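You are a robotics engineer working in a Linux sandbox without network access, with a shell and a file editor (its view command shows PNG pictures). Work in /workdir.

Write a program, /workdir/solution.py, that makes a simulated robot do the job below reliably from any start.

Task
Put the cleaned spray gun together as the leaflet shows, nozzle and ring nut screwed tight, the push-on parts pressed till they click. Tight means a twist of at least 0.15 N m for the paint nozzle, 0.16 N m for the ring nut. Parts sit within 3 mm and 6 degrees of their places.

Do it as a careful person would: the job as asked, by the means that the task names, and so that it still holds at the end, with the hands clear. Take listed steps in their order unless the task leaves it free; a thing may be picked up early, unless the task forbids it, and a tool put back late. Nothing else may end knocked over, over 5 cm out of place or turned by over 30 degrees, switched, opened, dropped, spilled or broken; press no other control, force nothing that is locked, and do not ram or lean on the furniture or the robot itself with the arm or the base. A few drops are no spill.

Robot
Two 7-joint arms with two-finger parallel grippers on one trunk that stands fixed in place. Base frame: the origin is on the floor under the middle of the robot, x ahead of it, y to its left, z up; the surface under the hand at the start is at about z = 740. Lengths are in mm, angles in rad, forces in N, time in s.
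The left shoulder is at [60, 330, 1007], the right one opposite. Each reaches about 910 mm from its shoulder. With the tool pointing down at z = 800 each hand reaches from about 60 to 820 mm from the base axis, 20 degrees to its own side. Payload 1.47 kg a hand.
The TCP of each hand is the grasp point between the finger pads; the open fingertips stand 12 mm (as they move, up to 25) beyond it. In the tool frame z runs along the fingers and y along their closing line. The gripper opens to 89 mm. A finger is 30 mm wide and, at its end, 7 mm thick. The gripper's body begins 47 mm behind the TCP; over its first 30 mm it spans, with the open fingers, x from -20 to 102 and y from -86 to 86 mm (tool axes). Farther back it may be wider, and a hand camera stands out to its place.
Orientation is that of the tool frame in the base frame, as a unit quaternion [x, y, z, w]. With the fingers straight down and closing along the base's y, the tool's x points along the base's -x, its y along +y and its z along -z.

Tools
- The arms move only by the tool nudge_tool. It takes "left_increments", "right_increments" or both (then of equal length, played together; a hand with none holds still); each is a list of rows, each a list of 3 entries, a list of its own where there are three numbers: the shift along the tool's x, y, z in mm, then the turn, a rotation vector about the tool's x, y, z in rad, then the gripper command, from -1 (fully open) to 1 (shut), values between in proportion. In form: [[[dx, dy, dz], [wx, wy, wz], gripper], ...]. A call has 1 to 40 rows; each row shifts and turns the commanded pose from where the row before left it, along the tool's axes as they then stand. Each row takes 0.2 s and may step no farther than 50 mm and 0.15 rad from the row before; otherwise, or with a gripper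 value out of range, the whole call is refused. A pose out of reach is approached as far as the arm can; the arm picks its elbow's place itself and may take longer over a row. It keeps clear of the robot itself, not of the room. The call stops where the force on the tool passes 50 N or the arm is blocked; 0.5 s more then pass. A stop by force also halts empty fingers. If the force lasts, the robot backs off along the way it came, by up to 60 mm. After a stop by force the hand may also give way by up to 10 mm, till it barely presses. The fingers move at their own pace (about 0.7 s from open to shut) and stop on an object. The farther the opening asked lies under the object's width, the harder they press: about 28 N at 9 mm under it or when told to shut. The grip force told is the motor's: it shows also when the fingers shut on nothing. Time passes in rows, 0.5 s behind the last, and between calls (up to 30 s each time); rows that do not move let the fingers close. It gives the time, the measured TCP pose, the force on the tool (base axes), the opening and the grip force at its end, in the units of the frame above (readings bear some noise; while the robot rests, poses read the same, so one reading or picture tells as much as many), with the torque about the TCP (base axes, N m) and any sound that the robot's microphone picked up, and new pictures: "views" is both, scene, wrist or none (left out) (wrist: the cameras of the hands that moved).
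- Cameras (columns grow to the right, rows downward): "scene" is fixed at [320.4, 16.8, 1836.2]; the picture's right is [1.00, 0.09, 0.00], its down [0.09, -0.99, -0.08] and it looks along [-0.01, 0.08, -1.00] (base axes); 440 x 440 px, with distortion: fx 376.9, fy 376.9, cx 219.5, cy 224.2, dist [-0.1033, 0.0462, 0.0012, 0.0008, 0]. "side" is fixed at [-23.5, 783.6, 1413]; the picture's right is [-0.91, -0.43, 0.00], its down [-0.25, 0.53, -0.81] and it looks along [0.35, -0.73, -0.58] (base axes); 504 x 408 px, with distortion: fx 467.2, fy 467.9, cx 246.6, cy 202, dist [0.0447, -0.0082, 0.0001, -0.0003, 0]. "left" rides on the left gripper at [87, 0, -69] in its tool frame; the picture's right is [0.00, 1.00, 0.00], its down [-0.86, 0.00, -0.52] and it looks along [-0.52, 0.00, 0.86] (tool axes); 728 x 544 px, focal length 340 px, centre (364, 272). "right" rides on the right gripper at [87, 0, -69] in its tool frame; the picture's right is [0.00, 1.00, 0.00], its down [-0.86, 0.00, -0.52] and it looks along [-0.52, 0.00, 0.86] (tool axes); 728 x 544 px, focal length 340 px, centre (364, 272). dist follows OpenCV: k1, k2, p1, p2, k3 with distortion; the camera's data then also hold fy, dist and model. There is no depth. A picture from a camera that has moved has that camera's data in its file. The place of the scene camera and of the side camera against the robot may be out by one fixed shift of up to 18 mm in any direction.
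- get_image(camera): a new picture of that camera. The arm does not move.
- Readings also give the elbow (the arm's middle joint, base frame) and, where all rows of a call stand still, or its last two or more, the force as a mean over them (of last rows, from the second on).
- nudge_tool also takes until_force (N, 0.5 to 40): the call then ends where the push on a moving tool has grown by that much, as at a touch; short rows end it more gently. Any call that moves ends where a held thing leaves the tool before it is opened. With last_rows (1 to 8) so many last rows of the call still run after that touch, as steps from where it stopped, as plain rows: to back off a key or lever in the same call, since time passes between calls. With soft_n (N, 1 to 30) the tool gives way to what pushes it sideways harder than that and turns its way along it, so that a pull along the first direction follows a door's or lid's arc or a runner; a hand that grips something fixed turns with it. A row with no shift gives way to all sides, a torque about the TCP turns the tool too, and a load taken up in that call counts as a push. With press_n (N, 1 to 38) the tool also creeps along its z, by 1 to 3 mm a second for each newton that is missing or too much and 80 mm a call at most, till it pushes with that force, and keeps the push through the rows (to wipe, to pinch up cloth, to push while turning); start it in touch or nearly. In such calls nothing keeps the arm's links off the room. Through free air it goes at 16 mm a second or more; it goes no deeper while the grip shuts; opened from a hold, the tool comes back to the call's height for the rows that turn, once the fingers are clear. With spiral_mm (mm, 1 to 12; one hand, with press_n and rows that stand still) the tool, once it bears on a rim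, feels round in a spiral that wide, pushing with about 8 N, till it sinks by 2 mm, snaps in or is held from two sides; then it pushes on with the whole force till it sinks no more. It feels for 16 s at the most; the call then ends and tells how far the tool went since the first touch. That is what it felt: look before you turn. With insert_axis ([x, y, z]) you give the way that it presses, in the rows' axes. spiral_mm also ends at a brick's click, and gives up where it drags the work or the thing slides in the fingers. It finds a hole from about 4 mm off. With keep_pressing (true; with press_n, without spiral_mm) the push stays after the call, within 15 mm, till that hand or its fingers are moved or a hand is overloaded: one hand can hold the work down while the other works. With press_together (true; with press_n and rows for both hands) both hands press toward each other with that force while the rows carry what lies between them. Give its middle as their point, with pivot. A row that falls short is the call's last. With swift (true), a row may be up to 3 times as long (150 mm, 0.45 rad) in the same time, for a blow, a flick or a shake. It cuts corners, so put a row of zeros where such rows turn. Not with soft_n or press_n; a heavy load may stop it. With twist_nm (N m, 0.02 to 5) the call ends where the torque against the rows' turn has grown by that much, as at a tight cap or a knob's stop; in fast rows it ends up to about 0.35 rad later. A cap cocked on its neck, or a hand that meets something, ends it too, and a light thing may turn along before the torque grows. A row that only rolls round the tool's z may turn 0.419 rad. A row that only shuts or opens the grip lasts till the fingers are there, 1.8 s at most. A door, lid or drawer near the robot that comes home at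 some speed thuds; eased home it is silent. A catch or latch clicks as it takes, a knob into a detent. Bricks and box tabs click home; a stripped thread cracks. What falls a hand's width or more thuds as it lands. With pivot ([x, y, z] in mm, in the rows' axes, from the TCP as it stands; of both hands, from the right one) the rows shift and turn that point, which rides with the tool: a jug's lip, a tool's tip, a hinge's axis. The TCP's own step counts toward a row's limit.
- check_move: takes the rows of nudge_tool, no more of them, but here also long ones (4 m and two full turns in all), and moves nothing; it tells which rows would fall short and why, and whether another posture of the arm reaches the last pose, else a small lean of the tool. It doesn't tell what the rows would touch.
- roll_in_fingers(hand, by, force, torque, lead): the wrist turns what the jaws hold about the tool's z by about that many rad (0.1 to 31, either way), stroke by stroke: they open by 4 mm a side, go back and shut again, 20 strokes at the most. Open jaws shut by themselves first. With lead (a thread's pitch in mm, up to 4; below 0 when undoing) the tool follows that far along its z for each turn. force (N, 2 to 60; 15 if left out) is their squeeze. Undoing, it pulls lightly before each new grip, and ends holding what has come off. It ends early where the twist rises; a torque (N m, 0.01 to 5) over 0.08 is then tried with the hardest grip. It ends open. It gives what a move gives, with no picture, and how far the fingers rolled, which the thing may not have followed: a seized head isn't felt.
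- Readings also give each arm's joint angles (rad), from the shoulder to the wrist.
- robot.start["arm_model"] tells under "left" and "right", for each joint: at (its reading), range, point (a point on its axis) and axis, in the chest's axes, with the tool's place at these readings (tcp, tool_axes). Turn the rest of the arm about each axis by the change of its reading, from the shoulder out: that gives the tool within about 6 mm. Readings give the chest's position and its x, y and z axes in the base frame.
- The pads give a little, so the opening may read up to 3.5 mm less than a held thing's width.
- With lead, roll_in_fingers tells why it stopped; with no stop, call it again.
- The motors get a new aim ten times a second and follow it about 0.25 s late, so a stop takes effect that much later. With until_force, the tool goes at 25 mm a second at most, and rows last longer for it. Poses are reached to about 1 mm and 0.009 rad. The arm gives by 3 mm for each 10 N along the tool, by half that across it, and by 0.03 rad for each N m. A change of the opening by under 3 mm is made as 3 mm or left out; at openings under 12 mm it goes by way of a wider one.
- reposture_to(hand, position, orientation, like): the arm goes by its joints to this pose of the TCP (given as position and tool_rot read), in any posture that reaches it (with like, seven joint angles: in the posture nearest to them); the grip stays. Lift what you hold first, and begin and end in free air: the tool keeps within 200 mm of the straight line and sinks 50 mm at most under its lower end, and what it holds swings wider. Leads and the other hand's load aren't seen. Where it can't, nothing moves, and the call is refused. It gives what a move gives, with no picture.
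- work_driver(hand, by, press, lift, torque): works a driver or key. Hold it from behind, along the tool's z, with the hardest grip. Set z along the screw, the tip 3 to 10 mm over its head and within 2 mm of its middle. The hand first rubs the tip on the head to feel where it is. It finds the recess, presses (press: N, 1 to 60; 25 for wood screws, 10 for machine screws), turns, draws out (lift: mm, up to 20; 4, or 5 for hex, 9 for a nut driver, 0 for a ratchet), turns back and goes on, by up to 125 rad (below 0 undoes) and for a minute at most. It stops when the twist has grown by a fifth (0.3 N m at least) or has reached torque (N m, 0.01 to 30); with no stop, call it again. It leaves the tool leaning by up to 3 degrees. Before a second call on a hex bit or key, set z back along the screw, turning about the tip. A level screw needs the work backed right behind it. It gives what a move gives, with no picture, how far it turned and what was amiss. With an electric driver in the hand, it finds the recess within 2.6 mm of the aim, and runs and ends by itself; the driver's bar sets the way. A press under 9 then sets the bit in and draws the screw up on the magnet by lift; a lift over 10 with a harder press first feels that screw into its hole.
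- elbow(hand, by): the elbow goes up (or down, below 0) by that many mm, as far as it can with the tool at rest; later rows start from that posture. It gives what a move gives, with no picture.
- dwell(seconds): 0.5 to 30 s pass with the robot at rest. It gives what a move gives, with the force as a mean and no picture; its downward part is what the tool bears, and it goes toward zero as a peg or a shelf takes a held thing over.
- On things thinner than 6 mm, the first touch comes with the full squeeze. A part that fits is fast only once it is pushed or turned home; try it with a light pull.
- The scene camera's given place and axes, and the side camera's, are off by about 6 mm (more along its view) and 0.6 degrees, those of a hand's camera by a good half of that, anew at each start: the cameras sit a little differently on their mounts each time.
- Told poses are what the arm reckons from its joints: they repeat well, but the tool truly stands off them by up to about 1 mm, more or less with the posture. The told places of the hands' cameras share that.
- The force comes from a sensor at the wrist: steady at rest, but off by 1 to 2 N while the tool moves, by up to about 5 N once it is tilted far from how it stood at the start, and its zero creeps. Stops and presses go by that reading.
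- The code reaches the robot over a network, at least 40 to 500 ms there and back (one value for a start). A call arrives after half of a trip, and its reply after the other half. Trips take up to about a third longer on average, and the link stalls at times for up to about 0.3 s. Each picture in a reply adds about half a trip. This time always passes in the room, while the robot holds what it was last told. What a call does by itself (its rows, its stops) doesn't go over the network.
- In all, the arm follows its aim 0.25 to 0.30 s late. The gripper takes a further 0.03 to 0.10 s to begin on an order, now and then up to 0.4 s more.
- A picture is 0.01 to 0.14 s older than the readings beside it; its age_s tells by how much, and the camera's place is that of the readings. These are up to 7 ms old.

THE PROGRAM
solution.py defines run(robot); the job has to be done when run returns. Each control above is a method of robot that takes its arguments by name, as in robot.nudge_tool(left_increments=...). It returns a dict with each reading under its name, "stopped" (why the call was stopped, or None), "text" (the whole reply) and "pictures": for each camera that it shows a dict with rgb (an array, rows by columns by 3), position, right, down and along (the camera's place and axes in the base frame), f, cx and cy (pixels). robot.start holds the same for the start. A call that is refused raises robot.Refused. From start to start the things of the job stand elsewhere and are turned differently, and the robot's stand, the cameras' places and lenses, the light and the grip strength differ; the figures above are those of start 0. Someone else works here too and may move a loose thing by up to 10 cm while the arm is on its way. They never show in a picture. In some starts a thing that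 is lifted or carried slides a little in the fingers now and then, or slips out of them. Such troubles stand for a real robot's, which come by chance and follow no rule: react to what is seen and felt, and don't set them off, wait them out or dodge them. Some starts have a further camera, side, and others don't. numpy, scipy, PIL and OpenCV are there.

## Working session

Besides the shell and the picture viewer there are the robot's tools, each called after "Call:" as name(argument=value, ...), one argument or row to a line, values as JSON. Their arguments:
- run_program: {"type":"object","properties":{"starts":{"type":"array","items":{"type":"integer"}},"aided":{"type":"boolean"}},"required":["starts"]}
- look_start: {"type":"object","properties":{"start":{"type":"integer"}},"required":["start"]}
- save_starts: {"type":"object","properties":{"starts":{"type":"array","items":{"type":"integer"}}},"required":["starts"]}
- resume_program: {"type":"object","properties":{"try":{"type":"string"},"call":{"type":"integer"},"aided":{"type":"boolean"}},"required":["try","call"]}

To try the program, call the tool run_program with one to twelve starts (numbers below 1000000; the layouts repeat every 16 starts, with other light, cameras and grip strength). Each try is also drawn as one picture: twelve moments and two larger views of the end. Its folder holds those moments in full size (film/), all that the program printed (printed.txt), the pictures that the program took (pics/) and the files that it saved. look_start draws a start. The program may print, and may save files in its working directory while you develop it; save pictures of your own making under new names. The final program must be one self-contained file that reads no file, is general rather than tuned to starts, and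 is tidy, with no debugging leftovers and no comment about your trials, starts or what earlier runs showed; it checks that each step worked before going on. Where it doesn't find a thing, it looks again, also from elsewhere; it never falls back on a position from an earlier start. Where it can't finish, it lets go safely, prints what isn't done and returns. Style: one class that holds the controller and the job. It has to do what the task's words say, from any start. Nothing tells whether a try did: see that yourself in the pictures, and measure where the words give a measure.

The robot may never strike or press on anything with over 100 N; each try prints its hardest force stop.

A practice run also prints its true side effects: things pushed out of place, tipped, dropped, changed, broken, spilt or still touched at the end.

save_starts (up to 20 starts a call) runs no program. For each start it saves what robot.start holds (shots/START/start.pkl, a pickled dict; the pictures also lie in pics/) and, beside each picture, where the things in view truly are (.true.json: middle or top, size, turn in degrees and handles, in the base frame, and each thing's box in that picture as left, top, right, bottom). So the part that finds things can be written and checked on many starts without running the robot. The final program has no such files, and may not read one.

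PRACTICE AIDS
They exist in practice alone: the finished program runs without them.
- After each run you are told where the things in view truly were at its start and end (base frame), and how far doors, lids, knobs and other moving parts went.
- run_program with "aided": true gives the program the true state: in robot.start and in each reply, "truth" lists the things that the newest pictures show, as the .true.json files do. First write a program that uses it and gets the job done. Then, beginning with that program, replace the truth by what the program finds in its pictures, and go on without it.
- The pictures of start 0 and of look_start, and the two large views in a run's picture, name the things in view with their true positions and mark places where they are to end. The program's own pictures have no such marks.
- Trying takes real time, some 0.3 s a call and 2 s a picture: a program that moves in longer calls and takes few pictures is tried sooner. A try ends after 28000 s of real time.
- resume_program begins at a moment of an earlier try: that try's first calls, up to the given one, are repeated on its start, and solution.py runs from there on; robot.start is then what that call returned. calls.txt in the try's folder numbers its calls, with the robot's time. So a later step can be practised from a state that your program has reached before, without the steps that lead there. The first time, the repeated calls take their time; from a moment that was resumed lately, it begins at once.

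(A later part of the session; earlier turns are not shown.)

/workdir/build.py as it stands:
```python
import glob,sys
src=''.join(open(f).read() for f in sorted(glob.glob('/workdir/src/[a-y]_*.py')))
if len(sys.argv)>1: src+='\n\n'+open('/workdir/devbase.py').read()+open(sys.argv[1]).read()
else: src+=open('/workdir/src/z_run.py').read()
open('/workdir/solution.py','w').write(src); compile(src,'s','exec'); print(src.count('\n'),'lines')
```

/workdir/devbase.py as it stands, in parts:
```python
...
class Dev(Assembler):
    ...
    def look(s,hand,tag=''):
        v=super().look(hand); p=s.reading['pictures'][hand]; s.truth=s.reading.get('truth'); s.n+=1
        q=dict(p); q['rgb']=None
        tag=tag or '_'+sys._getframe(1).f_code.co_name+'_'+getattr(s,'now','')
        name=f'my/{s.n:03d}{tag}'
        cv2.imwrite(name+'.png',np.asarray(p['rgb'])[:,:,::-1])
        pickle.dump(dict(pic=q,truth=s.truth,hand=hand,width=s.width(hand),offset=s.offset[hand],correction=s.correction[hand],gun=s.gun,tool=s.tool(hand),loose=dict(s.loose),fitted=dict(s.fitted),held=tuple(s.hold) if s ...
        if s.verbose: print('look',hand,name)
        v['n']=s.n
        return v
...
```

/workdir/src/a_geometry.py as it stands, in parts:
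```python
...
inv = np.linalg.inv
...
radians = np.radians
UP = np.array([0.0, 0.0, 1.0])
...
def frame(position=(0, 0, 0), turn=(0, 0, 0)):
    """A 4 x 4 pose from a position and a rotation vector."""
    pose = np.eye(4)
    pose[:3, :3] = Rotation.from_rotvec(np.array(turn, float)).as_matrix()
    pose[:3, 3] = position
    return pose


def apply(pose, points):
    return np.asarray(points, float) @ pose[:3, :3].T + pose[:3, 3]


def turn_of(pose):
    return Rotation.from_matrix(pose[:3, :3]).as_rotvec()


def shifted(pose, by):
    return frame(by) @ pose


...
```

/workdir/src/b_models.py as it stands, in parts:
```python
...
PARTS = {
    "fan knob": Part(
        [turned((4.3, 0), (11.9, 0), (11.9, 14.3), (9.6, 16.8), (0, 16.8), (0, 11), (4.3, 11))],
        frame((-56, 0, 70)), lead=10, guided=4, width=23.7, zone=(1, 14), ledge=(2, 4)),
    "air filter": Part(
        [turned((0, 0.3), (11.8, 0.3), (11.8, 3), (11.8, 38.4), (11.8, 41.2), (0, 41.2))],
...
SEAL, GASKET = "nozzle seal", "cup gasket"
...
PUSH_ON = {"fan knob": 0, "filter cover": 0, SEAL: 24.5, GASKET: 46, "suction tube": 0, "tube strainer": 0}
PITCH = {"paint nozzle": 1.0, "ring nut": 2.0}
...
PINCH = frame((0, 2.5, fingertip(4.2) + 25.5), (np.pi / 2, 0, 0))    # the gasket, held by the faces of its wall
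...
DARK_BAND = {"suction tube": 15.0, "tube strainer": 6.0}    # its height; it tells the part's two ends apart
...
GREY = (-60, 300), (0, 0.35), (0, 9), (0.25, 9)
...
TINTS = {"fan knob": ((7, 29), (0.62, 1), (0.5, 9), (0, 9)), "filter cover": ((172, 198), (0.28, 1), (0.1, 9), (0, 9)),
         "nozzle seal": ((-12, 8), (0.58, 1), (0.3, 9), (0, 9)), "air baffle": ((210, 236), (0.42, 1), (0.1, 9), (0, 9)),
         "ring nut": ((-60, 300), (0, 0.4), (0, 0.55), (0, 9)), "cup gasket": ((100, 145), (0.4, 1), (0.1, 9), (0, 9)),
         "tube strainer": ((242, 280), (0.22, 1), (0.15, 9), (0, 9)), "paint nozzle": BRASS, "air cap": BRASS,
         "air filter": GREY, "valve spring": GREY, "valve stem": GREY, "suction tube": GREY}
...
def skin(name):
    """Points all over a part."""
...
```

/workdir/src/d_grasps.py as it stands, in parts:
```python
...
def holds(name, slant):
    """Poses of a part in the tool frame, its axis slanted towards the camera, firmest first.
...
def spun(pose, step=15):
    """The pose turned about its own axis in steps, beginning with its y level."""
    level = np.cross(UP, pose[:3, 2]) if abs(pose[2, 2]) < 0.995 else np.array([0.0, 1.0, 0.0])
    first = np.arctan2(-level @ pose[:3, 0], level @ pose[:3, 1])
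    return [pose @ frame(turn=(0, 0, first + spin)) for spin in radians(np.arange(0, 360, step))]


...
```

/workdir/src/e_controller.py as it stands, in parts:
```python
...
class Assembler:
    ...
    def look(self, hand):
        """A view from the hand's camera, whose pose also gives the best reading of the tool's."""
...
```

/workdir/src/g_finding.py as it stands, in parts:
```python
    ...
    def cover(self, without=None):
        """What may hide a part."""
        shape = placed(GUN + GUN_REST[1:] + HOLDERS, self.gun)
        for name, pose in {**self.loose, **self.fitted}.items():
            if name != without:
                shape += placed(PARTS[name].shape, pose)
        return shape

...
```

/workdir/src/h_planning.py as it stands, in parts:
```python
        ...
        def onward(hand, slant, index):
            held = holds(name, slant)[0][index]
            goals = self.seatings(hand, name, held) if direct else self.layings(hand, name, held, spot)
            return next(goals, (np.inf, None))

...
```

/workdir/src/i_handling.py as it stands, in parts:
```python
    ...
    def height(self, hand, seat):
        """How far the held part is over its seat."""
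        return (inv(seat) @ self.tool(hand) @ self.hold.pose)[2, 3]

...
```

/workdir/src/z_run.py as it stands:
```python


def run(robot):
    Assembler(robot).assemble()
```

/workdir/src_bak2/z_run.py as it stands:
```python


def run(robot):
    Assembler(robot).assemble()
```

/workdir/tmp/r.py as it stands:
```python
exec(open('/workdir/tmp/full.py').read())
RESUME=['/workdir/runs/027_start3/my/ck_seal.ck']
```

```bash
cd /workdir && cp -r src src_bak3 && cat > tmp/ed.py <<'E'
import glob
def sub(old,new,count=1):
    hits=[f for f in glob.glob('/workdir/src/*.py') if old in open(f).read()]
    assert len(hits)==1,(hits,old)
    s=open(hits[0]).read(); assert s.count(old)==count,(s.count(old),old)
    open(hits[0],'w').write(s.replace(old,new))
E
cat > tmp/e1.py <<'E'
from ed import sub
sub("lead=40, guided=4.7,","lead=40, guided=5.8,")
sub("lead=63, guided=8,","lead=63, guided=9,")
sub("lead=12, guided=9.5,","lead=12, guided=8.7,")
sub("    return PARTS[name].guided if name in PUSH_ON or name in PITCH else 2.5","    return PARTS[name].guided - (name in PITCH) if name in PUSH_ON or name in PITCH else 2.5")
sub('''REVERSIBLE = ("air filter", "valve spring", "nozzle seal", "air baffle", "cup gasket")''','''REVERSIBLE = ("air filter", "valve spring", SEAL, "air baffle")''')
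sub("        return PINCH[None], np.ones(1), np.ones(1, bool)","        return (frame(turn=radians(slant) * UP) @ PINCH)[None], np.ones(1), np.ones(1, bool)")
sub("for slant in [0] if name == GASKET else","for slant in (0, 180) if name == GASKET else")
sub('''        def onward(hand, slant, index):
            held = holds(name, slant)[0][index]
''','''        def onward(hand, held):
            held = np.reshape(held, (4, 4))
''')
sub('''            return extra + onward(hand, slant, index)[0], (hand, tool, held, onward(hand, slant, index)[1])
''','''            held = inv(tool) @ pose if name == CAP else held
            further, goal = onward(hand, tuple(held.flat))
            return extra + further, (hand, tool, held, goal)
''')
sub('SEAL, GASKET = "nozzle seal", "cup gasket"','SEAL, CAP, GASKET = "nozzle seal", "air cap", "cup gasket"')
sub('poses = [seat, seat @ frame(turn=(0, 0, np.pi))] if name == "air cap" else spun(seat)','poses = [seat, seat @ frame(turn=np.pi * UP)] if name == CAP else spun(seat)')
sub('way = [shifted(tool, back * seat[:3, 2]) for back in (5, part.lead + 15)]','way = [shifted(tool, back * seat[:3, 2]) for back in (8 if name == GASKET else 5, part.lead + 15)]')
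sub('''for yaw in radians(np.arange(0, 360, 45))] if name not in (SEAL, GASKET) else []''','''for yaw in radians(np.arange(0, 360, 45))] if name != SEAL else []''')
sub('''        tool = next(ways, frame(spot + 30 * UP) @ frame(turn=turn_of(self.aim[hand])))
''','''        as_it_is = frame(turn=turn_of(self.aim[hand]))
        lowest = min(apply(as_it_is @ self.hold.pose, skin(name))[:, 2].min(), -30)
        tool = next(ways, shifted(as_it_is, spot - lowest * UP))
''')
sub('''        expected = inv(self.tool(hand)) @ self.loose[name]
        for width in''','''        for width in''')
sub('''        view = self.look(hand)
        middle, axis = apply(expected, np.mean''','''        view = self.look(hand)
        expected = inv(view["tool"]) @ self.loose[name]
        middle, axis = apply(expected, np.mean''')
sub("part, cover, coloured = PARTS[name], self.cover(name), TINTS[name] is not GREY","part, cover, coloured = PARTS[name], self.cover(name), TINTS[name] is not GREY and name not in DARK_BAND")
sub("if len(views) > 1 or sits and score > 0.42:","if len(views) > 1 or sits and score > 0.42 and name != SEAL:")
sub("if self.height(hand, seat) > part.guided and name != GASKET:","if self.height(hand, seat) > part.guided:")
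sub('if name == "air cap":\n            pose = max','if name == CAP:\n            pose = max')
sub('0.1 if name == "air cap" else 0.02','0.1 if name == CAP else 0.02')
sub('if name == "air cap":\n                yaw','if name == CAP:\n                yaw')
E
cd tmp && python3 e1.py && cd .. && sed -i "s#^RESUME=.*#RESUME=['/workdir/runs/041_start3/my/ck_gasket.ck']#" tmp/r.py && cat tmp/r.py && python3 build.py tmp/r.py
```

```text
exec(open('/workdir/tmp/full.py').read())
RESUME=['/workdir/runs/041_start3/my/ck_gasket.ck']
1856 lines
```

Call:
resume_program(
  try="041_start3",
  call=604,
  aided=true,
)

```text
start 3: the program ran to its end; ended at 1225 s after 126 calls; force stops 0; side effects: none; picture: runs/042_start3/film.png
truly, at the start (base frame, mm): valve spring middle [473.0, 211.0, 764.0], turned 81.0 degrees; valve stem middle [476.0, 99.0, 772.0], turned 140.0 degrees; nozzle seal middle [325.0, 240.0, 757.0], turned -90.0 degrees; air baffle middle [362.0, 13.0, 746.0], turned -118.0 degrees; air cap middle [646.0, 278.0, 761.0], turned 146.0 degrees; air filter middle [561.0, 201.0, 767.0], turned 96.0 degrees; paint nozzle middle [514.0, 323.0, 754.0], turned 43.0 degrees; ring nut middle [420.0, 153.0, 760.0], turned -85.0 degrees; filter cover middle [331.0, 357.0, 750.0], turned 12.0 degrees; fan knob middle [534.0, -13.0, 748.0], turned 62.0 degrees; cup gasket middle [523.0, -317.0, 775.0], turned -180.0 degrees; suction tube middle [414.0, -310.0, 763.0], turned 0.0 degrees; tube strainer middle [331.0, -314.0, 764.0], turned 180.0 degrees; flow cup middle [510.0, 460.0, 781.0], turned -90.0 degrees; paint sieve middle [410.0, 460.0, 762.0], turned -90.0 degrees; bubble level middle [330.0, 460.0, 759.0], turned -90.0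 degrees
truly, at the end (base frame, mm): valve spring middle [475.0, -39.0, 863.0], turned 50.0 degrees; valve stem middle [475.0, -40.0, 882.0], turned 165.0 degrees; air baffle middle [476.0, -39.0, 871.0], turned -178.0 degrees; air cap middle [475.0, -40.0, 898.0], turned 88.0 degrees; paint nozzle middle [475.0, -40.0, 890.0], turned 45.0 degrees; ring nut middle [475.0, -40.0, 872.0], turned -95.0 degrees; filter cover middle [475.0, 20.0, 827.0], turned -48.0 degrees; fan knob middle [419.0, -40.0, 819.0], turned -162.0 degrees; cup gasket middle [475.0, -114.0, 840.0], turned -180.0 degrees; suction tube middle [475.0, -162.0, 840.0], turned 1.0 degrees; tube strainer middle [475.0, -214.0, 840.0], turned 179.0 degrees; bubble level middle [330.0, 460.0, 759.0], turned -90.0 degrees; paint sieve middle [410.0, 460.0, 762.0], turned -90.0 degrees; flow cup middle [510.0, 460.0, 781.0], turned -90.0 degrees; stopwatch middle [330.0, 605.0, 749.0], turned -102.0 degrees; catch beaker middle [330.0, 700.0, 770.0], turned -90.0 degrees
END t=1225 real=90
```

```bash
cd /workdir && ./f 042 170 | grep -v -e track
```

```text
===== cup gasket t=1075 real=0
  plan cup gasket right direct True lean 0 az 0 held [-0.   -2.5  50.08] [0. 1. 0.] 1.5s
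  CMP located cup gasket err [-1.75 -1.16  0.87] tilt est 88.2 true 90.0
  CMP gripped w=4.8 s0=0.59 cup gasket err [-1.07 -0.7   0.86] tilt est 88.1 true 89.0
  CMP held w=4.8 s0=0.59 cup gasket err [-1.89 -0.88  0.94] tilt est 88.0 true 89.0
  CMP held w=4.8 s0=0.59 cup gasket err [-1.83 -0.86  0.47] tilt est 90.0 true 91.0
  CMP held w=4.8 s0=0.59 cup gasket err [-1.38 -0.67  0.99] tilt est 90.4 true 92.0
  CMP held w=4.8 s0=0.59 cup gasket err [-1.12 -0.75  0.53] tilt est 89.8 true 91.0
   inserted to 7.4 of 8.7 [-0.4 -1.5 -0.2]
  TRUE seat miss [ 1.46 -7.58 -1.88] tilt 90 yaw 178.0
  seat cup gasket score 0.68 height 7.0 tilt 1.7 [0.13 0.02] yaw 0.0
   >> nudge_tool heard: snap
   pushed 1.3 [ -4.5 -17.2   4.7] True
  TRUE seat miss [ 1.46  0.42 -0.88] tilt 90 yaw -180.0
  seat cup gasket score 0.71 height -0.1 tilt 0.3 [0.04 0.12] yaw -0.0
===== suction tube t=1130 real=32
  plan suction tube right direct True lean 0 az -90 held [-44.     0.    21.37] [ 1. -0. -0.] 0.3s
  CMP located suction tube err [-1.18 -0.2   0.38] tilt est 90.0 true 90.0
  CMP gripped w=10.0 s0=0.75 suction tube err [-0.98  0.23  0.38] tilt est 89.9 true 90.0
  CMP held w=10.0 s0=0.75 suction tube err [-1.46  0.14  0.09] tilt est 89.9 true 90.0
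  CMP held w=10.0 s0=0.75 suction tube err [-1.59  0.04  0.59] tilt est 89.9 true 90.0
  CMP held w=10.0 s0=0.75 suction tube err [-1.78  0.14 -0.31] tilt est 89.9 true 90.0
  CMP held w=10.0 s0=0.75 suction tube err [-1.73  0.06 -0.09] tilt est 90.0 true 90.0
  CMP held w=10.0 s0=0.75 suction tube err [-1.99 -0.05 -0.1 ] tilt est 89.9 true 90.0
  CMP held w=10.0 s0=0.75 suction tube err [-1.37  0.19  0.25] tilt est 89.9 true 90.0
   inserted to 1.2 of 5 [-0.3 -1.5 -0.4]
   >> nudge_tool heard: snap
   pushed 1.5 [ -1.7 -16.4   2.3] True
  TRUE seat miss [ 1.35 -0.08 -0.88] tilt 90 yaw 0.0
  seat suction tube score 0.71 height 0.3 tilt 0.2 [-0.14  0.28] yaw 0.0
  TRUE seat miss [ 1.35 -0.08 -0.88] tilt 90 yaw 0.0
  seat suction tube score 0.71 height 0.2 tilt 0.2 [-0.    0.29] yaw 0.0
===== tube strainer t=1175 real=59
  plan tube strainer right direct True lean 30 az -89 held [ 1.17  0.   29.23] [ 0.87 -0.   -0.5 ] 0.6s
  CMP located tube strainer err [-1.71  0.24  0.95] tilt est 90.1 true 90.0
  CMP gripped w=20.8 s0=0.53 tube strainer err [-1.47  0.61  0.15] tilt est 90.3 true 90.0
  CMP held w=20.8 s0=0.53 tube strainer err [-1.35  0.57  0.55] tilt est 90.7 true 90.0
  CMP held w=20.8 s0=0.53 tube strainer err [-1.47  0.68  0.19] tilt est 89.9 true 90.0
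  CMP held w=20.8 s0=0.53 tube strainer err [-2.01  0.57  0.68] tilt est 89.9 true 90.0
  CMP held w=20.8 s0=0.53 tube strainer err [-2.12  0.27  0.17] tilt est 89.9 true 90.0
   inserted to 0.1 of 4 [ 0.4 -0.3 -0.7]
   >> nudge_tool heard: snap
   pushed 1.6 [ -1.  -14.2  -0.4] True
  TRUE seat miss [ 1.23  0.17 -0.88] tilt 90 yaw 179.0
  seat tube strainer score 0.54 height -0.0 tilt 0.8 [-0.01  0.04] yaw 0.0
  TRUE seat miss [ 1.23  0.17 -0.88] tilt 90 yaw 179.0
  seat tube strainer score 0.54 height 0.0 tilt 0.9 [-0.02  0.08] yaw -0.0
END t=1225 real=90
```

```bash
cd /workdir && sed -i "s/if s.verbose: print('look',hand,name)/if s.verbose: print('look',hand,name,'bias',s.bias[hand])/" devbase.py && python3 build.py tmp/full.py
```

```text
1896 lines
```

Call:
run_program(
  starts=[32,33,34,36,37,38],
  aided=true,
)

```text
start 32: the program ran to its end; ended at 1052 s after 595 calls; force stops 0; side effects: none; picture: runs/043_start32/film.png
truly, at the start (base frame, mm): valve spring middle [444.0, 301.0, 764.0], turned 54.0 degrees; valve stem middle [375.0, 466.0, 766.0], turned -78.0 degrees; nozzle seal middle [275.0, 340.0, 757.0], turned -90.0 degrees; air baffle middle [651.0, 242.0, 746.0], turned 82.0 degrees; air cap middle [312.0, 114.0, 761.0], turned 6.0 degrees; air filter middle [223.0, 259.0, 761.0], turned 179.0 degrees; paint nozzle middle [212.0, 66.0, 754.0], turned -100.0 degrees; ring nut middle [474.0, 201.0, 760.0], turned -40.0 degrees; filter cover middle [351.0, 188.0, 756.0], turned 57.0 degrees; fan knob middle [498.0, 116.0, 748.0], turned 22.0 degrees; cup gasket middle [473.0, -217.0, 775.0], turned -180.0 degrees; suction tube middle [364.0, -210.0, 763.0], turned 0.0 degrees; tube strainer middle [281.0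, -214.0, 764.0], turned 180.0 degrees; leaflet middle [711.0, -34.0, 873.0], turned -83.0 degrees
truly, at the end (base frame, mm): valve spring middle [425.0, 61.0, 863.0], turned 33.0 degrees; valve stem middle [425.0, 60.0, 882.0], turned -152.0 degrees; nozzle seal middle [426.0, 60.0, 867.0], turned -130.0 degrees; air baffle middle [425.0, 60.0, 871.0], turned -52.0 degrees; air cap middle [425.0, 60.0, 898.0], turned 89.0 degrees; air filter middle [425.0, 120.0, 811.0], turned -175.0 degrees; paint nozzle middle [425.0, 60.0, 890.0], turned 117.0 degrees; ring nut middle [425.0, 60.0, 872.0], turned -74.0 degrees; filter cover middle [425.0, 120.0, 827.0], turned 12.0 degrees; fan knob middle [369.0, 60.0, 819.0], turned 22.0 degrees; cup gasket middle [425.0, -14.0, 840.0], turned -180.0 degrees; suction tube middle [425.0, -62.0, 840.0], turned 0.0 degrees; tube strainer middle [425.0, -114.0, 840.0], turned 179.0 degrees; flow cup middle [460.0, 560.0, 781.0], turned -90.0 degrees; paint sieve middle [360.0, 560.0, 762.0], turned -90.0 degrees; bubble level middle [280.0, 560.0, 759.0], turned -90.0 degrees
fan knob something has been moved | air filter it doesn't go on | valve spring something has been moved | The spray gun is put together. | END t=1052 real=713

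start 33: the program ran to its end; ended at 2707 s after 1364 calls; force stops 0; side effects: none; picture: runs/043_start33/film.png
truly, at the start (base frame, mm): valve spring middle [595.0, 234.0, 764.0], turned -30.0 degrees; valve stem middle [660.0, 14.0, 766.0], turned 148.0 degrees; nozzle seal middle [375.0, 290.0, 757.0], turned -90.0 degrees; air baffle middle [445.0, -49.0, 746.0], turned 46.0 degrees; air cap middle [361.0, 407.0, 761.0], turned -173.0 degrees; air filter middle [548.0, 212.0, 767.0], turned 101.0 degrees; paint nozzle middle [567.0, -153.0, 751.0], turned 104.0 degrees; ring nut middle [411.0, -143.0, 754.0], turned -165.0 degrees; filter cover middle [427.0, 59.0, 750.0], turned 19.0 degrees; fan knob middle [310.0, 213.0, 748.0], turned 143.0 degrees; cup gasket middle [573.0, -267.0, 775.0], turned -180.0 degrees; suction tube middle [464.0, -260.0, 763.0], turned 0.0 degrees; tube strainer middle [381.0, -264.0, 764.0], turned 180.0 degrees
truly, at the end (base frame, mm): valve spring middle [525.0, 10.0, 863.0], turned -54.0 degrees; valve stem middle [525.0, 10.0, 883.0], turned -106.0 degrees; nozzle seal middle [524.0, 10.0, 867.0], turned -128.0 degrees; air baffle middle [523.0, 10.0, 871.0], turned -179.0 degrees; air cap middle [525.0, 10.0, 898.0], turned 90.0 degrees; air filter middle [525.0, 70.0, 811.0], turned 73.0 degrees; paint nozzle middle [525.0, 10.0, 890.0], turned 175.0 degrees; ring nut middle [525.0, 10.0, 872.0], turned -142.0 degrees; filter cover middle [525.0, 70.0, 827.0], turned 19.0 degrees; fan knob middle [469.0, 10.0, 819.0], turned 144.0 degrees; cup gasket middle [573.0, -267.0, 775.0], turned -180.0 degrees; suction tube middle [464.0, -260.0, 763.0], turned 0.0 degrees; tube strainer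 middle [381.0, -264.0, 764.0], turned 180.0 degrees; bubble level middle [380.0, 510.0, 759.0], turned -90.0 degrees; paint sieve middle [460.0, 510.0, 762.0], turned -90.0 degrees; flow cup middle [560.0, 510.0, 781.0], turned -90.0 degrees
valve stem it doesn't sit in its place | air baffle something has been moved | cup gasket it isn't in the fingers | cup gasket it isn't to be found | Stopped (cup gasket: it isn't to be found). Not done: cup gasket, suction tube, tube strai | END t=2707 real=1536

start 34: the program ran to its end; ended at 1338 s after 747 calls; force stops 1, the hardest at 55 N; side effects: none; picture: runs/043_start34/film.png
truly, at the start (base frame, mm): valve spring middle [292.0, 503.0, 758.0], turned 127.0 degrees; valve stem middle [368.0, 521.0, 766.0], turned -156.0 degrees; nozzle seal middle [275.0, 440.0, 757.0], turned -90.0 degrees; air baffle middle [433.0, 331.0, 752.0], turned 30.0 degrees; air cap middle [228.0, 291.0, 765.0], turned -99.0 degrees; air filter middle [483.0, 227.0, 761.0], turned -6.0 degrees; paint nozzle middle [558.0, 232.0, 754.0], turned 166.0 degrees; ring nut middle [515.0, 141.0, 754.0], turned 62.0 degrees; filter cover middle [259.0, 116.0, 750.0], turned 126.0 degrees; fan knob middle [512.0, 25.0, 748.0], turned 36.0 degrees; cup gasket middle [473.0, -117.0, 775.0], turned 180.0 degrees; suction tube middle [364.0, -110.0, 763.0], turned 0.0 degrees; tube strainer middle [281.0, -114.0, 764.0], turned 180.0 degrees; leaflet middle [712.0, 143.0, 873.0], turned -87.0 degrees; flow cup middle [460.0, 660.0, 781.0], turned -90.0 degrees; paint sieve middle [360.0, 660.0, 762.0], turned -90.0 degrees
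truly, at the end (base frame, mm): valve spring middle [425.0, 160.0, 863.0], turned 72.0 degrees; valve stem middle [425.0, 160.0, 882.0], turned 144.0 degrees; nozzle seal middle [425.0, 160.0, 867.0], turned -144.0 degrees; air baffle middle [426.0, 160.0, 871.0], turned 0.0 degrees; air cap middle [425.0, 160.0, 898.0], turned -90.0 degrees; air filter middle [425.0, 220.0, 811.0], turned -30.0 degrees; paint nozzle middle [425.0, 160.0, 890.0], turned 113.0 degrees; ring nut middle [425.0, 160.0, 872.0], turned 71.0 degrees; filter cover middle [425.0, 220.0, 827.0], turned 113.0 degrees; fan knob middle [369.0, 160.0, 819.0], turned 42.0 degrees; cup gasket middle [425.0, 85.0, 840.0], turned 180.0 degrees; suction tube middle [425.0, 38.0, 840.0], turned 0.0 degrees; tube strainer middle [425.0, -14.0, 840.0], turned 179.0 degrees; flow cup middle [460.0, 660.0, 781.0], turned -90.0 degrees; paint sieve middle [360.0, 660.0, 762.0], turned -90.0 degrees; bubble level middle [280.0, 660.0, 759.0], turned -90.0 degrees
air filter it doesn't lie as planned | nozzle seal it isn't in the fingers | paint nozzle the hand didn't get there | cup gasket it can't be lifted | The spray gun is put together. | END t=1338 real=847

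start 36: the program ran to its end; ended at 927 s after 560 calls; force stops 0; side effects: none; picture: runs/043_start36/film.png
truly, at the start (base frame, mm): valve spring middle [595.0, 60.0, 758.0], turned -148.0 degrees; valve stem middle [485.0, 501.0, 766.0], turned -6.0 degrees; nozzle seal middle [375.0, 390.0, 757.0], turned -90.0 degrees; air baffle middle [595.0, 197.0, 746.0], turned 97.0 degrees; air cap middle [483.0, 345.0, 767.0], turned -69.0 degrees; air filter middle [552.0, 264.0, 767.0], turned -45.0 degrees; paint nozzle middle [629.0, 466.0, 754.0], turned 59.0 degrees; ring nut middle [412.0, 140.0, 754.0], turned -171.0 degrees; filter cover middle [611.0, 398.0, 756.0], turned -106.0 degrees; fan knob middle [344.0, 317.0, 754.0], turned 26.0 degrees; cup gasket middle [573.0, -167.0, 775.0], turned 180.0 degrees; suction tube middle [464.0, -160.0, 763.0], turned 0.0 degrees; tube strainer middle [381.0, -164.0, 764.0], turned 180.0 degrees; leaflet middle [781.0, 83.0, 873.0], turned -103.0 degrees
truly, at the end (base frame, mm): valve spring middle [525.0, 109.0, 863.0], turned 175.0 degrees; valve stem middle [525.0, 109.0, 882.0], turned -33.0 degrees; nozzle seal middle [525.0, 110.0, 867.0], turned -113.0 degrees; air baffle middle [525.0, 109.0, 871.0], turned 97.0 degrees; air cap middle [525.0, 110.0, 898.0], turned -90.0 degrees; air filter middle [524.0, 170.0, 811.0], turned -79.0 degrees; paint nozzle middle [525.0, 110.0, 890.0], turned -48.0 degrees; ring nut middle [525.0, 110.0, 872.0], turned -159.0 degrees; filter cover middle [525.0, 170.0, 827.0], turned -165.0 degrees; fan knob middle [469.0, 110.0, 819.0], turned -2.0 degrees; cup gasket middle [529.0, -12.0, 790.0], turned -111.0 degrees; suction tube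 middle [464.0, -160.0, 763.0], turned 0.0 degrees; tube strainer middle [381.0, -164.0, 764.0], turned 180.0 degrees; flow cup middle [560.0, 610.0, 781.0], turned -90.0 degrees
cup gasket it can't be put on as it is held | cup gasket the hand didn't get there | cup gasket there is no way to take it | Stopped (cup gasket: there is no way to take it). Not done: cup gasket, suction tube, tube | END t=927 real=688

start 37: the program ran to its end; ended at 1334 s after 688 calls; force stops 0; side effects: none; picture: runs/043_start37/film.png
truly, at the start (base frame, mm): valve spring middle [581.0, 214.0, 758.0], turned -71.0 degrees; valve stem middle [524.0, -15.0, 766.0], turned -122.0 degrees; nozzle seal middle [275.0, 240.0, 757.0], turned -90.0 degrees; air baffle middle [347.0, 16.0, 746.0], turned -17.0 degrees; air cap middle [319.0, -85.0, 761.0], turned 138.0 degrees; air filter middle [268.0, 5.0, 761.0], turned -103.0 degrees; paint nozzle middle [325.0, -175.0, 754.0], turned 62.0 degrees; ring nut middle [472.0, 169.0, 760.0], turned -173.0 degrees; filter cover middle [630.0, 263.0, 750.0], turned 102.0 degrees; fan knob middle [313.0, 143.0, 754.0], turned -61.0 degrees; cup gasket middle [473.0, -317.0, 775.0], turned -180.0 degrees; suction tube middle [364.0, -310.0, 763.0], turned 0.0 degrees; tube strainer middle [281.0, -314.0, 764.0], turned 180.0 degrees; leaflet middle [727.0, -85.0, 873.0], turned -76.0 degrees
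truly, at the end (base frame, mm): valve spring middle [426.0, -40.0, 863.0], turned -92.0 degrees; valve stem middle [425.0, -39.0, 882.0], turned -112.0 degrees; nozzle seal middle [425.0, -40.0, 867.0], turned -119.0 degrees; air baffle middle [544.0, -141.0, 746.0], turned -120.0 degrees; air cap middle [319.0, -85.0, 761.0], turned 138.0 degrees; air filter middle [425.0, 21.0, 811.0], turned -102.0 degrees; paint nozzle middle [425.0, -40.0, 890.0], turned 51.0 degrees; ring nut middle [472.0, 169.0, 760.0], turned -173.0 degrees; filter cover middle [425.0, 20.0, 827.0], turned 42.0 degrees; fan knob middle [369.0, -40.0, 819.0], turned -61.0 degrees; cup gasket middle [473.0, -317.0, 775.0], turned -180.0 degrees; suction tube middle [364.0, -310.0, 763.0], turned 0.0 degrees; tube strainer middle [281.0, -314.0, 764.0], turned 180.0 degrees; flow cup middle [460.0, 460.0, 781.0], turned -90.0 degrees; paint sieve middle [360.0, 460.0, 762.0], turned -90.0 degrees; bubble level middle [280.0, 460.0, 759.0], turned -90.0 degrees
air baffle it doesn't go on | Stopped (air baffle: it doesn't go on). Not done: air baffle, air cap, ring nut, cup gaske | END t=1334 real=885

start 38: the program ran to its end; ended at 453 s after 255 calls; force stops 0; side effects: none; picture: runs/043_start38/film.png
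truly, at the start (base frame, mm): valve spring middle [300.0, -90.0, 758.0], turned -157.0 degrees; valve stem middle [401.0, -60.0, 766.0], turned -92.0 degrees; nozzle seal middle [325.0, 240.0, 757.0], turned -90.0 degrees; air baffle middle [318.0, -187.0, 746.0], turned 49.0 degrees; air cap middle [441.0, 367.0, 761.0], turned -64.0 degrees; air filter middle [502.0, 360.0, 761.0], turned 32.0 degrees; paint nozzle middle [406.0, -147.0, 754.0], turned -1.0 degrees; ring nut middle [452.0, 179.0, 760.0], turned -75.0 degrees; filter cover middle [544.0, 219.0, 756.0], turned -144.0 degrees; fan knob middle [577.0, -110.0, 748.0], turned 148.0 degrees; cup gasket middle [523.0, -317.0, 775.0], turned -180.0 degrees; suction tube middle [414.0, -310.0, 763.0], turned 0.0 degrees; tube strainer middle [331.0, -314.0, 764.0], turned 180.0 degrees; leaflet middle [768.0, -66.0, 873.0], turned -102.0 degrees
truly, at the end (base frame, mm): valve spring middle [475.0, -39.0, 863.0], turned -172.0 degrees; valve stem middle [401.0, -60.0, 766.0], turned -92.0 degrees; nozzle seal middle [325.0, 240.0, 757.0], turned -90.0 degrees; air baffle middle [318.0, -187.0, 746.0], turned 49.0 degrees; air cap middle [441.0, 367.0, 761.0], turned -64.0 degrees; air filter middle [475.0, 21.0, 811.0], turned -11.0 degrees; paint nozzle middle [406.0, -147.0, 754.0], turned -1.0 degrees; ring nut middle [452.0, 179.0, 760.0], turned -75.0 degrees; filter cover middle [475.0, 20.0, 827.0], turned 171.0 degrees; fan knob middle [419.0, -40.0, 819.0], turned 147.0 degrees; cup gasket middle [523.0, -317.0, 775.0], turned -180.0 degrees; suction tube middle [414.0, -310.0, 763.0], turned 0.0 degrees; tube strainer middle [331.0, -314.0, 764.0], turned 180.0 degrees; paint sieve middle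 [410.0, 460.0, 762.0], turned -90.0 degrees; bubble level middle [330.0, 460.0, 759.0], turned -90.0 degrees; flow cup middle [510.0, 460.0, 781.0], turned -90.0 degrees
air filter it doesn't lie as planned | valve stem there is no way to take it | Stopped (valve stem: there is no way to take it). Not done: valve stem, nozzle seal, paint | END t=452 real=408
```

```bash
cd /workdir; cat lg; cat > f <<'E'
#!/bin/bash
# f RUN START [width]
sed -e 's/stopped in row \([0-9]*\) ([a-z]* hand): the force on the tool changed by as much as was asked; the commanded pose now lies on the row.s line, as far along as the tool got/STOP\1/' runs/$1_start$2/log.txt | grep -v -e '^move .* True' -e '^look' -e '^grip' -e 'STOP[0-9]*$' -e "until_force': [0-9.]*} STOP" -e CHECKP -e track -e 'CMP held' -e 'heard: snap$' | awk '!(/watch/ && $NF>0.33)' | cut -c1-${3:-150}
E
./f 043 32 | grep -v candidate
```

```text
#!/bin/bash
sed -e 's/stopped in row \([0-9]*\).*changed by as much.*got/STOP\1/' -e 's/; the commanded pose[^[]*//' runs/$1*/log.txt | cut -c1-${2:-220}
  SEARCH ['fan knob', 'air filter', 'filter cover', 'valve spring', 'valve stem', 'nozzle seal', 'paint nozzle', 'air baffle', 'air cap', 'ring nut', 
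gun [424.49  61.45 740.72] [ 0.    0.   -0.24] offset [-1.35  1.09  0.39] leaflet True
===== fan knob t=114 real=170
  plan fan knob left direct True lean 0 az -30 held [ 0.    0.   26.92] [ 0. -0. -1.] 0.3s
   watch valve spring 0.22
  SEARCH ['valve spring']
SETBACK fan knob something has been moved
  plan fan knob left direct True lean 0 az -30 held [ 0.    0.   26.92] [ 0. -0. -1.] 0.2s
  CMP located fan knob err [-0.63  1.78  1.14] tilt est 0.0 true 0.0
  CMP gripped w=24.0 s0=0.41 fan knob err [-1.05  1.37  0.15] tilt est 0.2 true 0.0
   >> nudge_tool the left tool went since the first touch: [-0.9, 0.1, -1.1] | heard: snap | stopped in row 2 (left hand): it sank and bears again, or
   inserted to -0.3 of 4 [0.5 1.  0.5]
  TRUE seat miss [ 0.51 -1.46 -0.12] tilt 0 yaw 22.0
  seat fan knob score 0.43 height 0.4 tilt 0.6 [-0.13 -0.01] yaw -0.0
  TRUE seat miss [ 0.51 -1.46 -0.12] tilt 0 yaw 22.0
  seat fan knob score 0.41 height 0.5 tilt 0.5 [-0.03 -0.08] yaw -0.0
  TRUE seat miss [ 0.51 -1.46 -0.12] tilt 0 yaw 22.0
  seat fan knob score 0.46 height 0.3 tilt 0.6 [-0.11 -0.07] yaw -0.0
===== air filter t=208 real=214
  plan air filter left direct True lean 0 az -30 held [ 0.    0.   53.92] [ 0. -0. -1.] 0.7s
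  CMP located air filter err [-0.9   0.99  0.03] tilt est 0.0 true 0.0
  CMP gripped w=23.1 s0=0.33 air filter err [-0.46  2.    0.03] tilt est 0.2 true 0.0
  SLID [ 1.96  0.28 -1.09] 1.3 deg
   >> nudge_tool the left tool went since the first touch: [0.6, -0.4, 0.0]
  SLID [-26.08   0.15 -20.15] 59.4 deg
   inserted to 26.9 of 20 [-0.3  2.3  8.2]
SETBACK air filter it doesn't go on
  SLID [23.03 -0.97 18.52] 48.9 deg
  SLID [ 2.84 -0.    2.5 ] 1.0 deg
   >> nudge_tool the left tool went since the first touch: [3.6, -1.7, -16.5] | stopped in row 2 (left hand): it sank and bears again, or is held from
  SLID [-0.78  0.16 -2.85] 2.8 deg
   inserted to 9.2 of 20 [1.6 0.6 0.5]
  TRUE seat miss [ 0.5  -1.45 -0.32] tilt 0 yaw -175.0
  seat air filter score 0.70 height 0.5 tilt 0.4 [0.23 0.18] yaw 0.0
===== filter cover t=281 real=266
  plan filter cover left direct True lean 0 az -15 held [ 0.    0.   27.07] [ 0. -0. -1.] 0.4s
  CMP located filter cover err [-1.13  1.93  1.08] tilt est 0.0 true 0.0
  CMP gripped w=37.6 s0=0.38 filter cover err [-1.15  1.74  0.08] tilt est 0.6 true 0.0
   inserted to 1.4 of 4 [0.5 0.1 0.2]
  TRUE seat miss [ 0.5  -1.45  0.93] tilt 0 yaw 13.0
  seat filter cover score 0.43 height 1.2 tilt 0.3 [0.31 0.21] yaw -0.0
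   pushed 1.3 [-5.5  7.3 20. ] True
  TRUE seat miss [ 0.5  -1.45 -0.07] tilt 0 yaw 12.0
  seat filter cover score 0.49 height -0.1 tilt 0.3 [-0.13  0.13] yaw -0.0
===== valve spring t=330 real=296
  plan valve spring left direct True lean 0 az 0 held [ 0.    0.   48.94] [ 0. -0. -1.] 0.8s
   watch valve stem 0.26
  SEARCH ['valve stem']
SETBACK valve spring something has been moved
  plan valve spring left direct True lean 0 az 0 held [ 0.    0.   48.94] [ 0. -0. -1.] 0.7s
   watch valve spring 0.29
   watch valve spring 0.33
  CMP located valve spring err [-0.15  1.98  0.54] tilt est 0.0 true 0.0
  CMP gripped w=12.8 s0=0.40 valve spring err [-0.79  1.38  0.54] tilt est 0.5 true 0.0
  SLID [-0.9   0.31  1.51] 1.2 deg
   >> nudge_tool the left tool went since the first touch: [-0.5, 1.7, -23.9] | stopped in row 2 (left hand): it sank and bears again, or is held from
  SLID [-0.58 -0.28 -0.37] 0.1 deg
   inserted to 4.7 of 18 [-0.4  0.3  0.8]
  TRUE seat miss [ 0.51 -0.45 -0.52] tilt 0 yaw 33.0
  seat valve spring score 0.49 height 0.5 tilt 0.3 [-0.01  0.15] yaw 0.0
===== valve stem t=387 real=344
  plan valve stem left direct True lean 0 az 30 held [ 0.    0.   48.94] [ 0. -0. -1.] 0.9s
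   watch valve stem 0.28
   watch valve stem 0.33
  CMP located valve stem err [-0.55  1.48  0.24] tilt est 0.0 true 0.0
  CMP gripped w=12.3 s0=0.36 valve stem err [-1.17  1.39  0.24] tilt est 0.2 true 0.0
   inserted to 0.2 of 10 [0.  0.1 0.4]
  TRUE seat miss [ 0.51 -1.45 -1.22] tilt 0 yaw -152.0
  seat valve stem score 0.40 height 1.1 tilt 0.3 [ 0.68 -0.83] yaw -0.0
  TRUE seat miss [ 0.51 -1.45 -1.22] tilt 0 yaw -152.0
  seat valve stem score 0.43 height -0.2 tilt 0.4 [0.09 0.07] yaw 0.0
===== nozzle seal t=433 real=373
  SEARCH ['nozzle seal']
   touched -0.26527702630312433 [-0.1  0.1  0.8]
   >> nudge_tool stopped in row 5 (left hand): the held thing left the tool; the commanded pose is now the measured one
move left False [424.37  61.57 931.02] [ 0.64  0.17 -0.19] [0.  0.  0.2]  stopped in row 5 (left hand): the held thing left the tool; the commanded po
  TRUE seat miss [ 1.51 -1.45 -0.59] tilt 0 yaw -130.0
  seat nozzle seal score 0.65 height -0.6 tilt 0.3 [0.05 0.3 ] yaw -0.0
  TRUE seat miss [ 1.51 -1.45 -0.59] tilt 0 yaw -130.0
  seat nozzle seal score 0.60 height 0.3 tilt 1.1 [0.74 0.17] yaw -0.0
   pushed 0.2 [-1.1  2.8  8.7] False
  TRUE seat miss [ 1.51 -1.45 -0.59] tilt 0 yaw -130.0
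  seat nozzle seal score 0.60 height -0.6 tilt 0.6 [0.13 0.27] yaw -0.0
  TRUE seat miss [ 1.51 -1.45 -0.59] tilt 0 yaw -130.0
  seat nozzle seal score 0.60 height -0.1 tilt 1.2 [0.32 0.11] yaw 0.2
===== paint nozzle t=529 real=428
  plan paint nozzle left direct True lean 45 az 169 held [-5.95  0.   27.14] [ 0.71 -0.   -0.71] 1.2s
   watch paint nozzle 0.29
  CMP located paint nozzle err [-0.95  1.38  1.2 ] tilt est 90.5 true 90.0
  CMP gripped w=29.9 s0=0.33 paint nozzle err [-1.16  1.51  1.18] tilt est 90.3 true 90.0
   inserted to 2.4 of 5.8 [-1.5  0.3  0.5]
  TRUE seat miss [ 0.51 -1.45  2.18] tilt 0 yaw 136.0
  seat paint nozzle score 0.52 height 2.7 tilt 1.6 [-0.1  -0.75] yaw -0.0
   >> roll_in_fingers fingers rolled: 13.998 | strokes: 6
   >> roll_in_fingers fingers rolled: 5.288 | strokes: 5 | stopped: the twist at the wrist rose to the torque asked for
  TRUE seat miss [ 0.51 -1.45 -0.82] tilt 0 yaw 116.0
  seat paint nozzle score 0.42 height 0.4 tilt 1.1 [-0.01 -0.2 ] yaw -0.0
  TRUE seat miss [ 0.51 -1.45 -0.82] tilt 0 yaw 116.0
  seat paint nozzle score 0.42 height 0.3 tilt 0.4 [-0.32  0.24] yaw -0.0
===== air baffle t=689 real=510
  plan air baffle left direct True lean 15 az 105 held [12.55  0.   26.07] [-0.26 -0.   -0.97] 0.6s
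  CMP located air baffle err [-1.07  0.83  0.54] tilt est 0.0 true 0.0
  CMP gripped w=40.5 s0=0.45 air baffle err [-0.43  0.89  0.55] tilt est 0.4 true 0.0
  SLID [ 0.29  0.02 -0.3 ] 0.5 deg
   inserted to 0.3 of 2 [-0.1  0.3  0.6]
  TRUE seat miss [ 2.51 -1.45 -0.62] tilt 0 yaw -52.0
  seat air baffle score 0.65 height -0.7 tilt 1.6 [0.34 0.47] yaw 0.0
===== air cap t=734 real=536
  plan air cap left direct True lean 0 az -60 held [ 0.  -0.  34.3] [ 0. -0. -1.] 0.3s
  CMP located air cap err [-0.75  1.65  0.48] tilt est 0.0 true 0.0
  CMP gripped w=35.6 s0=0.38 air cap err [-0.1   1.87  0.49] tilt est 0.2 true 0.0
   >> nudge_tool the left tool went since the first touch: [-1.4, 0.4, -0.7] | stopped in row 2 (left hand): it sank and bears again, or is held from 
  SLID [ 0.31 -0.11 -0.82] 1.6 deg
   inserted to -0.4 of 2.5 [0.  0.6 1.8]
  TRUE seat miss [-0.49 -1.45 -0.42] tilt 0 yaw 89.0
  seat air cap score 0.43 height 1.0 tilt 0.3 [-0.12  0.57] yaw -1.2
===== ring nut t=778 real=568
  plan ring nut left direct True lean 0 az -0 held [ 0.    0.   28.04] [ 0. -0. -1.] 0.3s
  CMP located ring nut err [-0.57  2.02  0.83] tilt est 0.0 true 0.0
  CMP gripped w=53.2 s0=0.29 ring nut err [-1.2   1.54 -0.18] tilt est 0.5 true 0.0
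   inserted to 6.5 of 9 [0.2 0.1 0.6]
  TRUE seat miss [ 0.51 -1.45  5.53] tilt 0 yaw -85.0
  seat ring nut score 0.51 height 5.8 tilt 0.6 [-0.29  0.22] yaw -0.0
   >> roll_in_fingers fingers rolled: 13.998 | strokes: 6
   >> roll_in_fingers fingers rolled: 4.363 | strokes: 4 | stopped: the twist at the wrist rose to the torque asked for
  TRUE seat miss [ 0.51 -1.45  0.53] tilt 0 yaw -74.0
  seat ring nut score 0.53 height 0.4 tilt 0.7 [0.04 0.23] yaw -0.0
===== cup gasket t=901 real=624
  plan cup gasket right direct True lean 0 az -0 held [-0.   -2.5  50.08] [0. 1. 0.] 1.7s
  CMP located cup gasket err [-0.97  1.22  0.72] tilt est 89.9 true 90.0
  CMP gripped w=4.8 s0=0.59 cup gasket err [-0.58  0.81  0.72] tilt est 89.8 true 90.0
   inserted to 6.8 of 8.7 [ 1.  -1.3 -1.4]
  TRUE seat miss [ 0.53 -9.15 -1.72] tilt 90 yaw 179.0
  seat cup gasket score 0.68 height 6.6 tilt 1.4 [0.12 0.03] yaw 0.0
   pushed 1.4 [ -3.7 -16.4   5.3] True
  TRUE seat miss [ 0.53 -1.15 -0.72] tilt 90 yaw -180.0
  seat cup gasket score 0.71 height 0.1 tilt 0.2 [-0.01  0.04] yaw -0.0
===== suction tube t=952 real=654
  plan suction tube right direct True lean 0 az -90 held [-44.     0.    21.37] [ 1. -0. -0.] 0.4s
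  CMP located suction tube err [-0.39  1.98  0.23] tilt est 90.1 true 90.0
  CMP gripped w=9.7 s0=0.73 suction tube err [-1.52  1.86  0.24] tilt est 90.0 true 90.0
   >> nudge_tool the right tool went since the first touch: [-0.3, 1.3, -0.6]
  SLID [ 1.07  0.03 -1.56] 1.2 deg
   inserted to 2.1 of 5 [-2.3 -7.1  0.3]
   pushed 1.1 [ -5.2 -16.4   4. ] True
  TRUE seat miss [ 0.54 -1.65 -0.72] tilt 90 yaw 0.0
  seat suction tube score 0.74 height 0.4 tilt 0.4 [-0.12  0.32] yaw 0.0
  TRUE seat miss [ 0.54 -1.65 -0.72] tilt 90 yaw 0.0
  seat suction tube score 0.73 height 0.4 tilt 0.5 [-0.1   0.45] yaw -0.0
===== tube strainer t=1006 real=686
  plan tube strainer right direct True lean 30 az 90 held [-1.17  0.   29.23] [-0.87 -0.   -0.5 ] 0.6s
  CMP located tube strainer err [-1.06  0.96  0.72] tilt est 89.9 true 90.0
  CMP gripped w=20.9 s0=0.49 tube strainer err [-0.81  0.6  -0.45] tilt est 89.9 true 90.0
   inserted to 1.3 of 4 [ 1.8 -1.2  0.4]
   pushed 1.6 [  1.1 -15.9   0.5] True
  TRUE seat miss [ 0.56 -1.4  -0.72] tilt 90 yaw 179.0
  seat tube strainer score 0.46 height 0.1 tilt 0.3 [-0.   -0.12] yaw -0.0
  TRUE seat miss [ 0.56 -1.4  -0.72] tilt 90 yaw 179.0
  seat tube strainer score 0.45 height -0.0 tilt 0.1 [ 0.04 -0.02] yaw -0.0
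The spray gun is put together.
END t=1052 real=713
```

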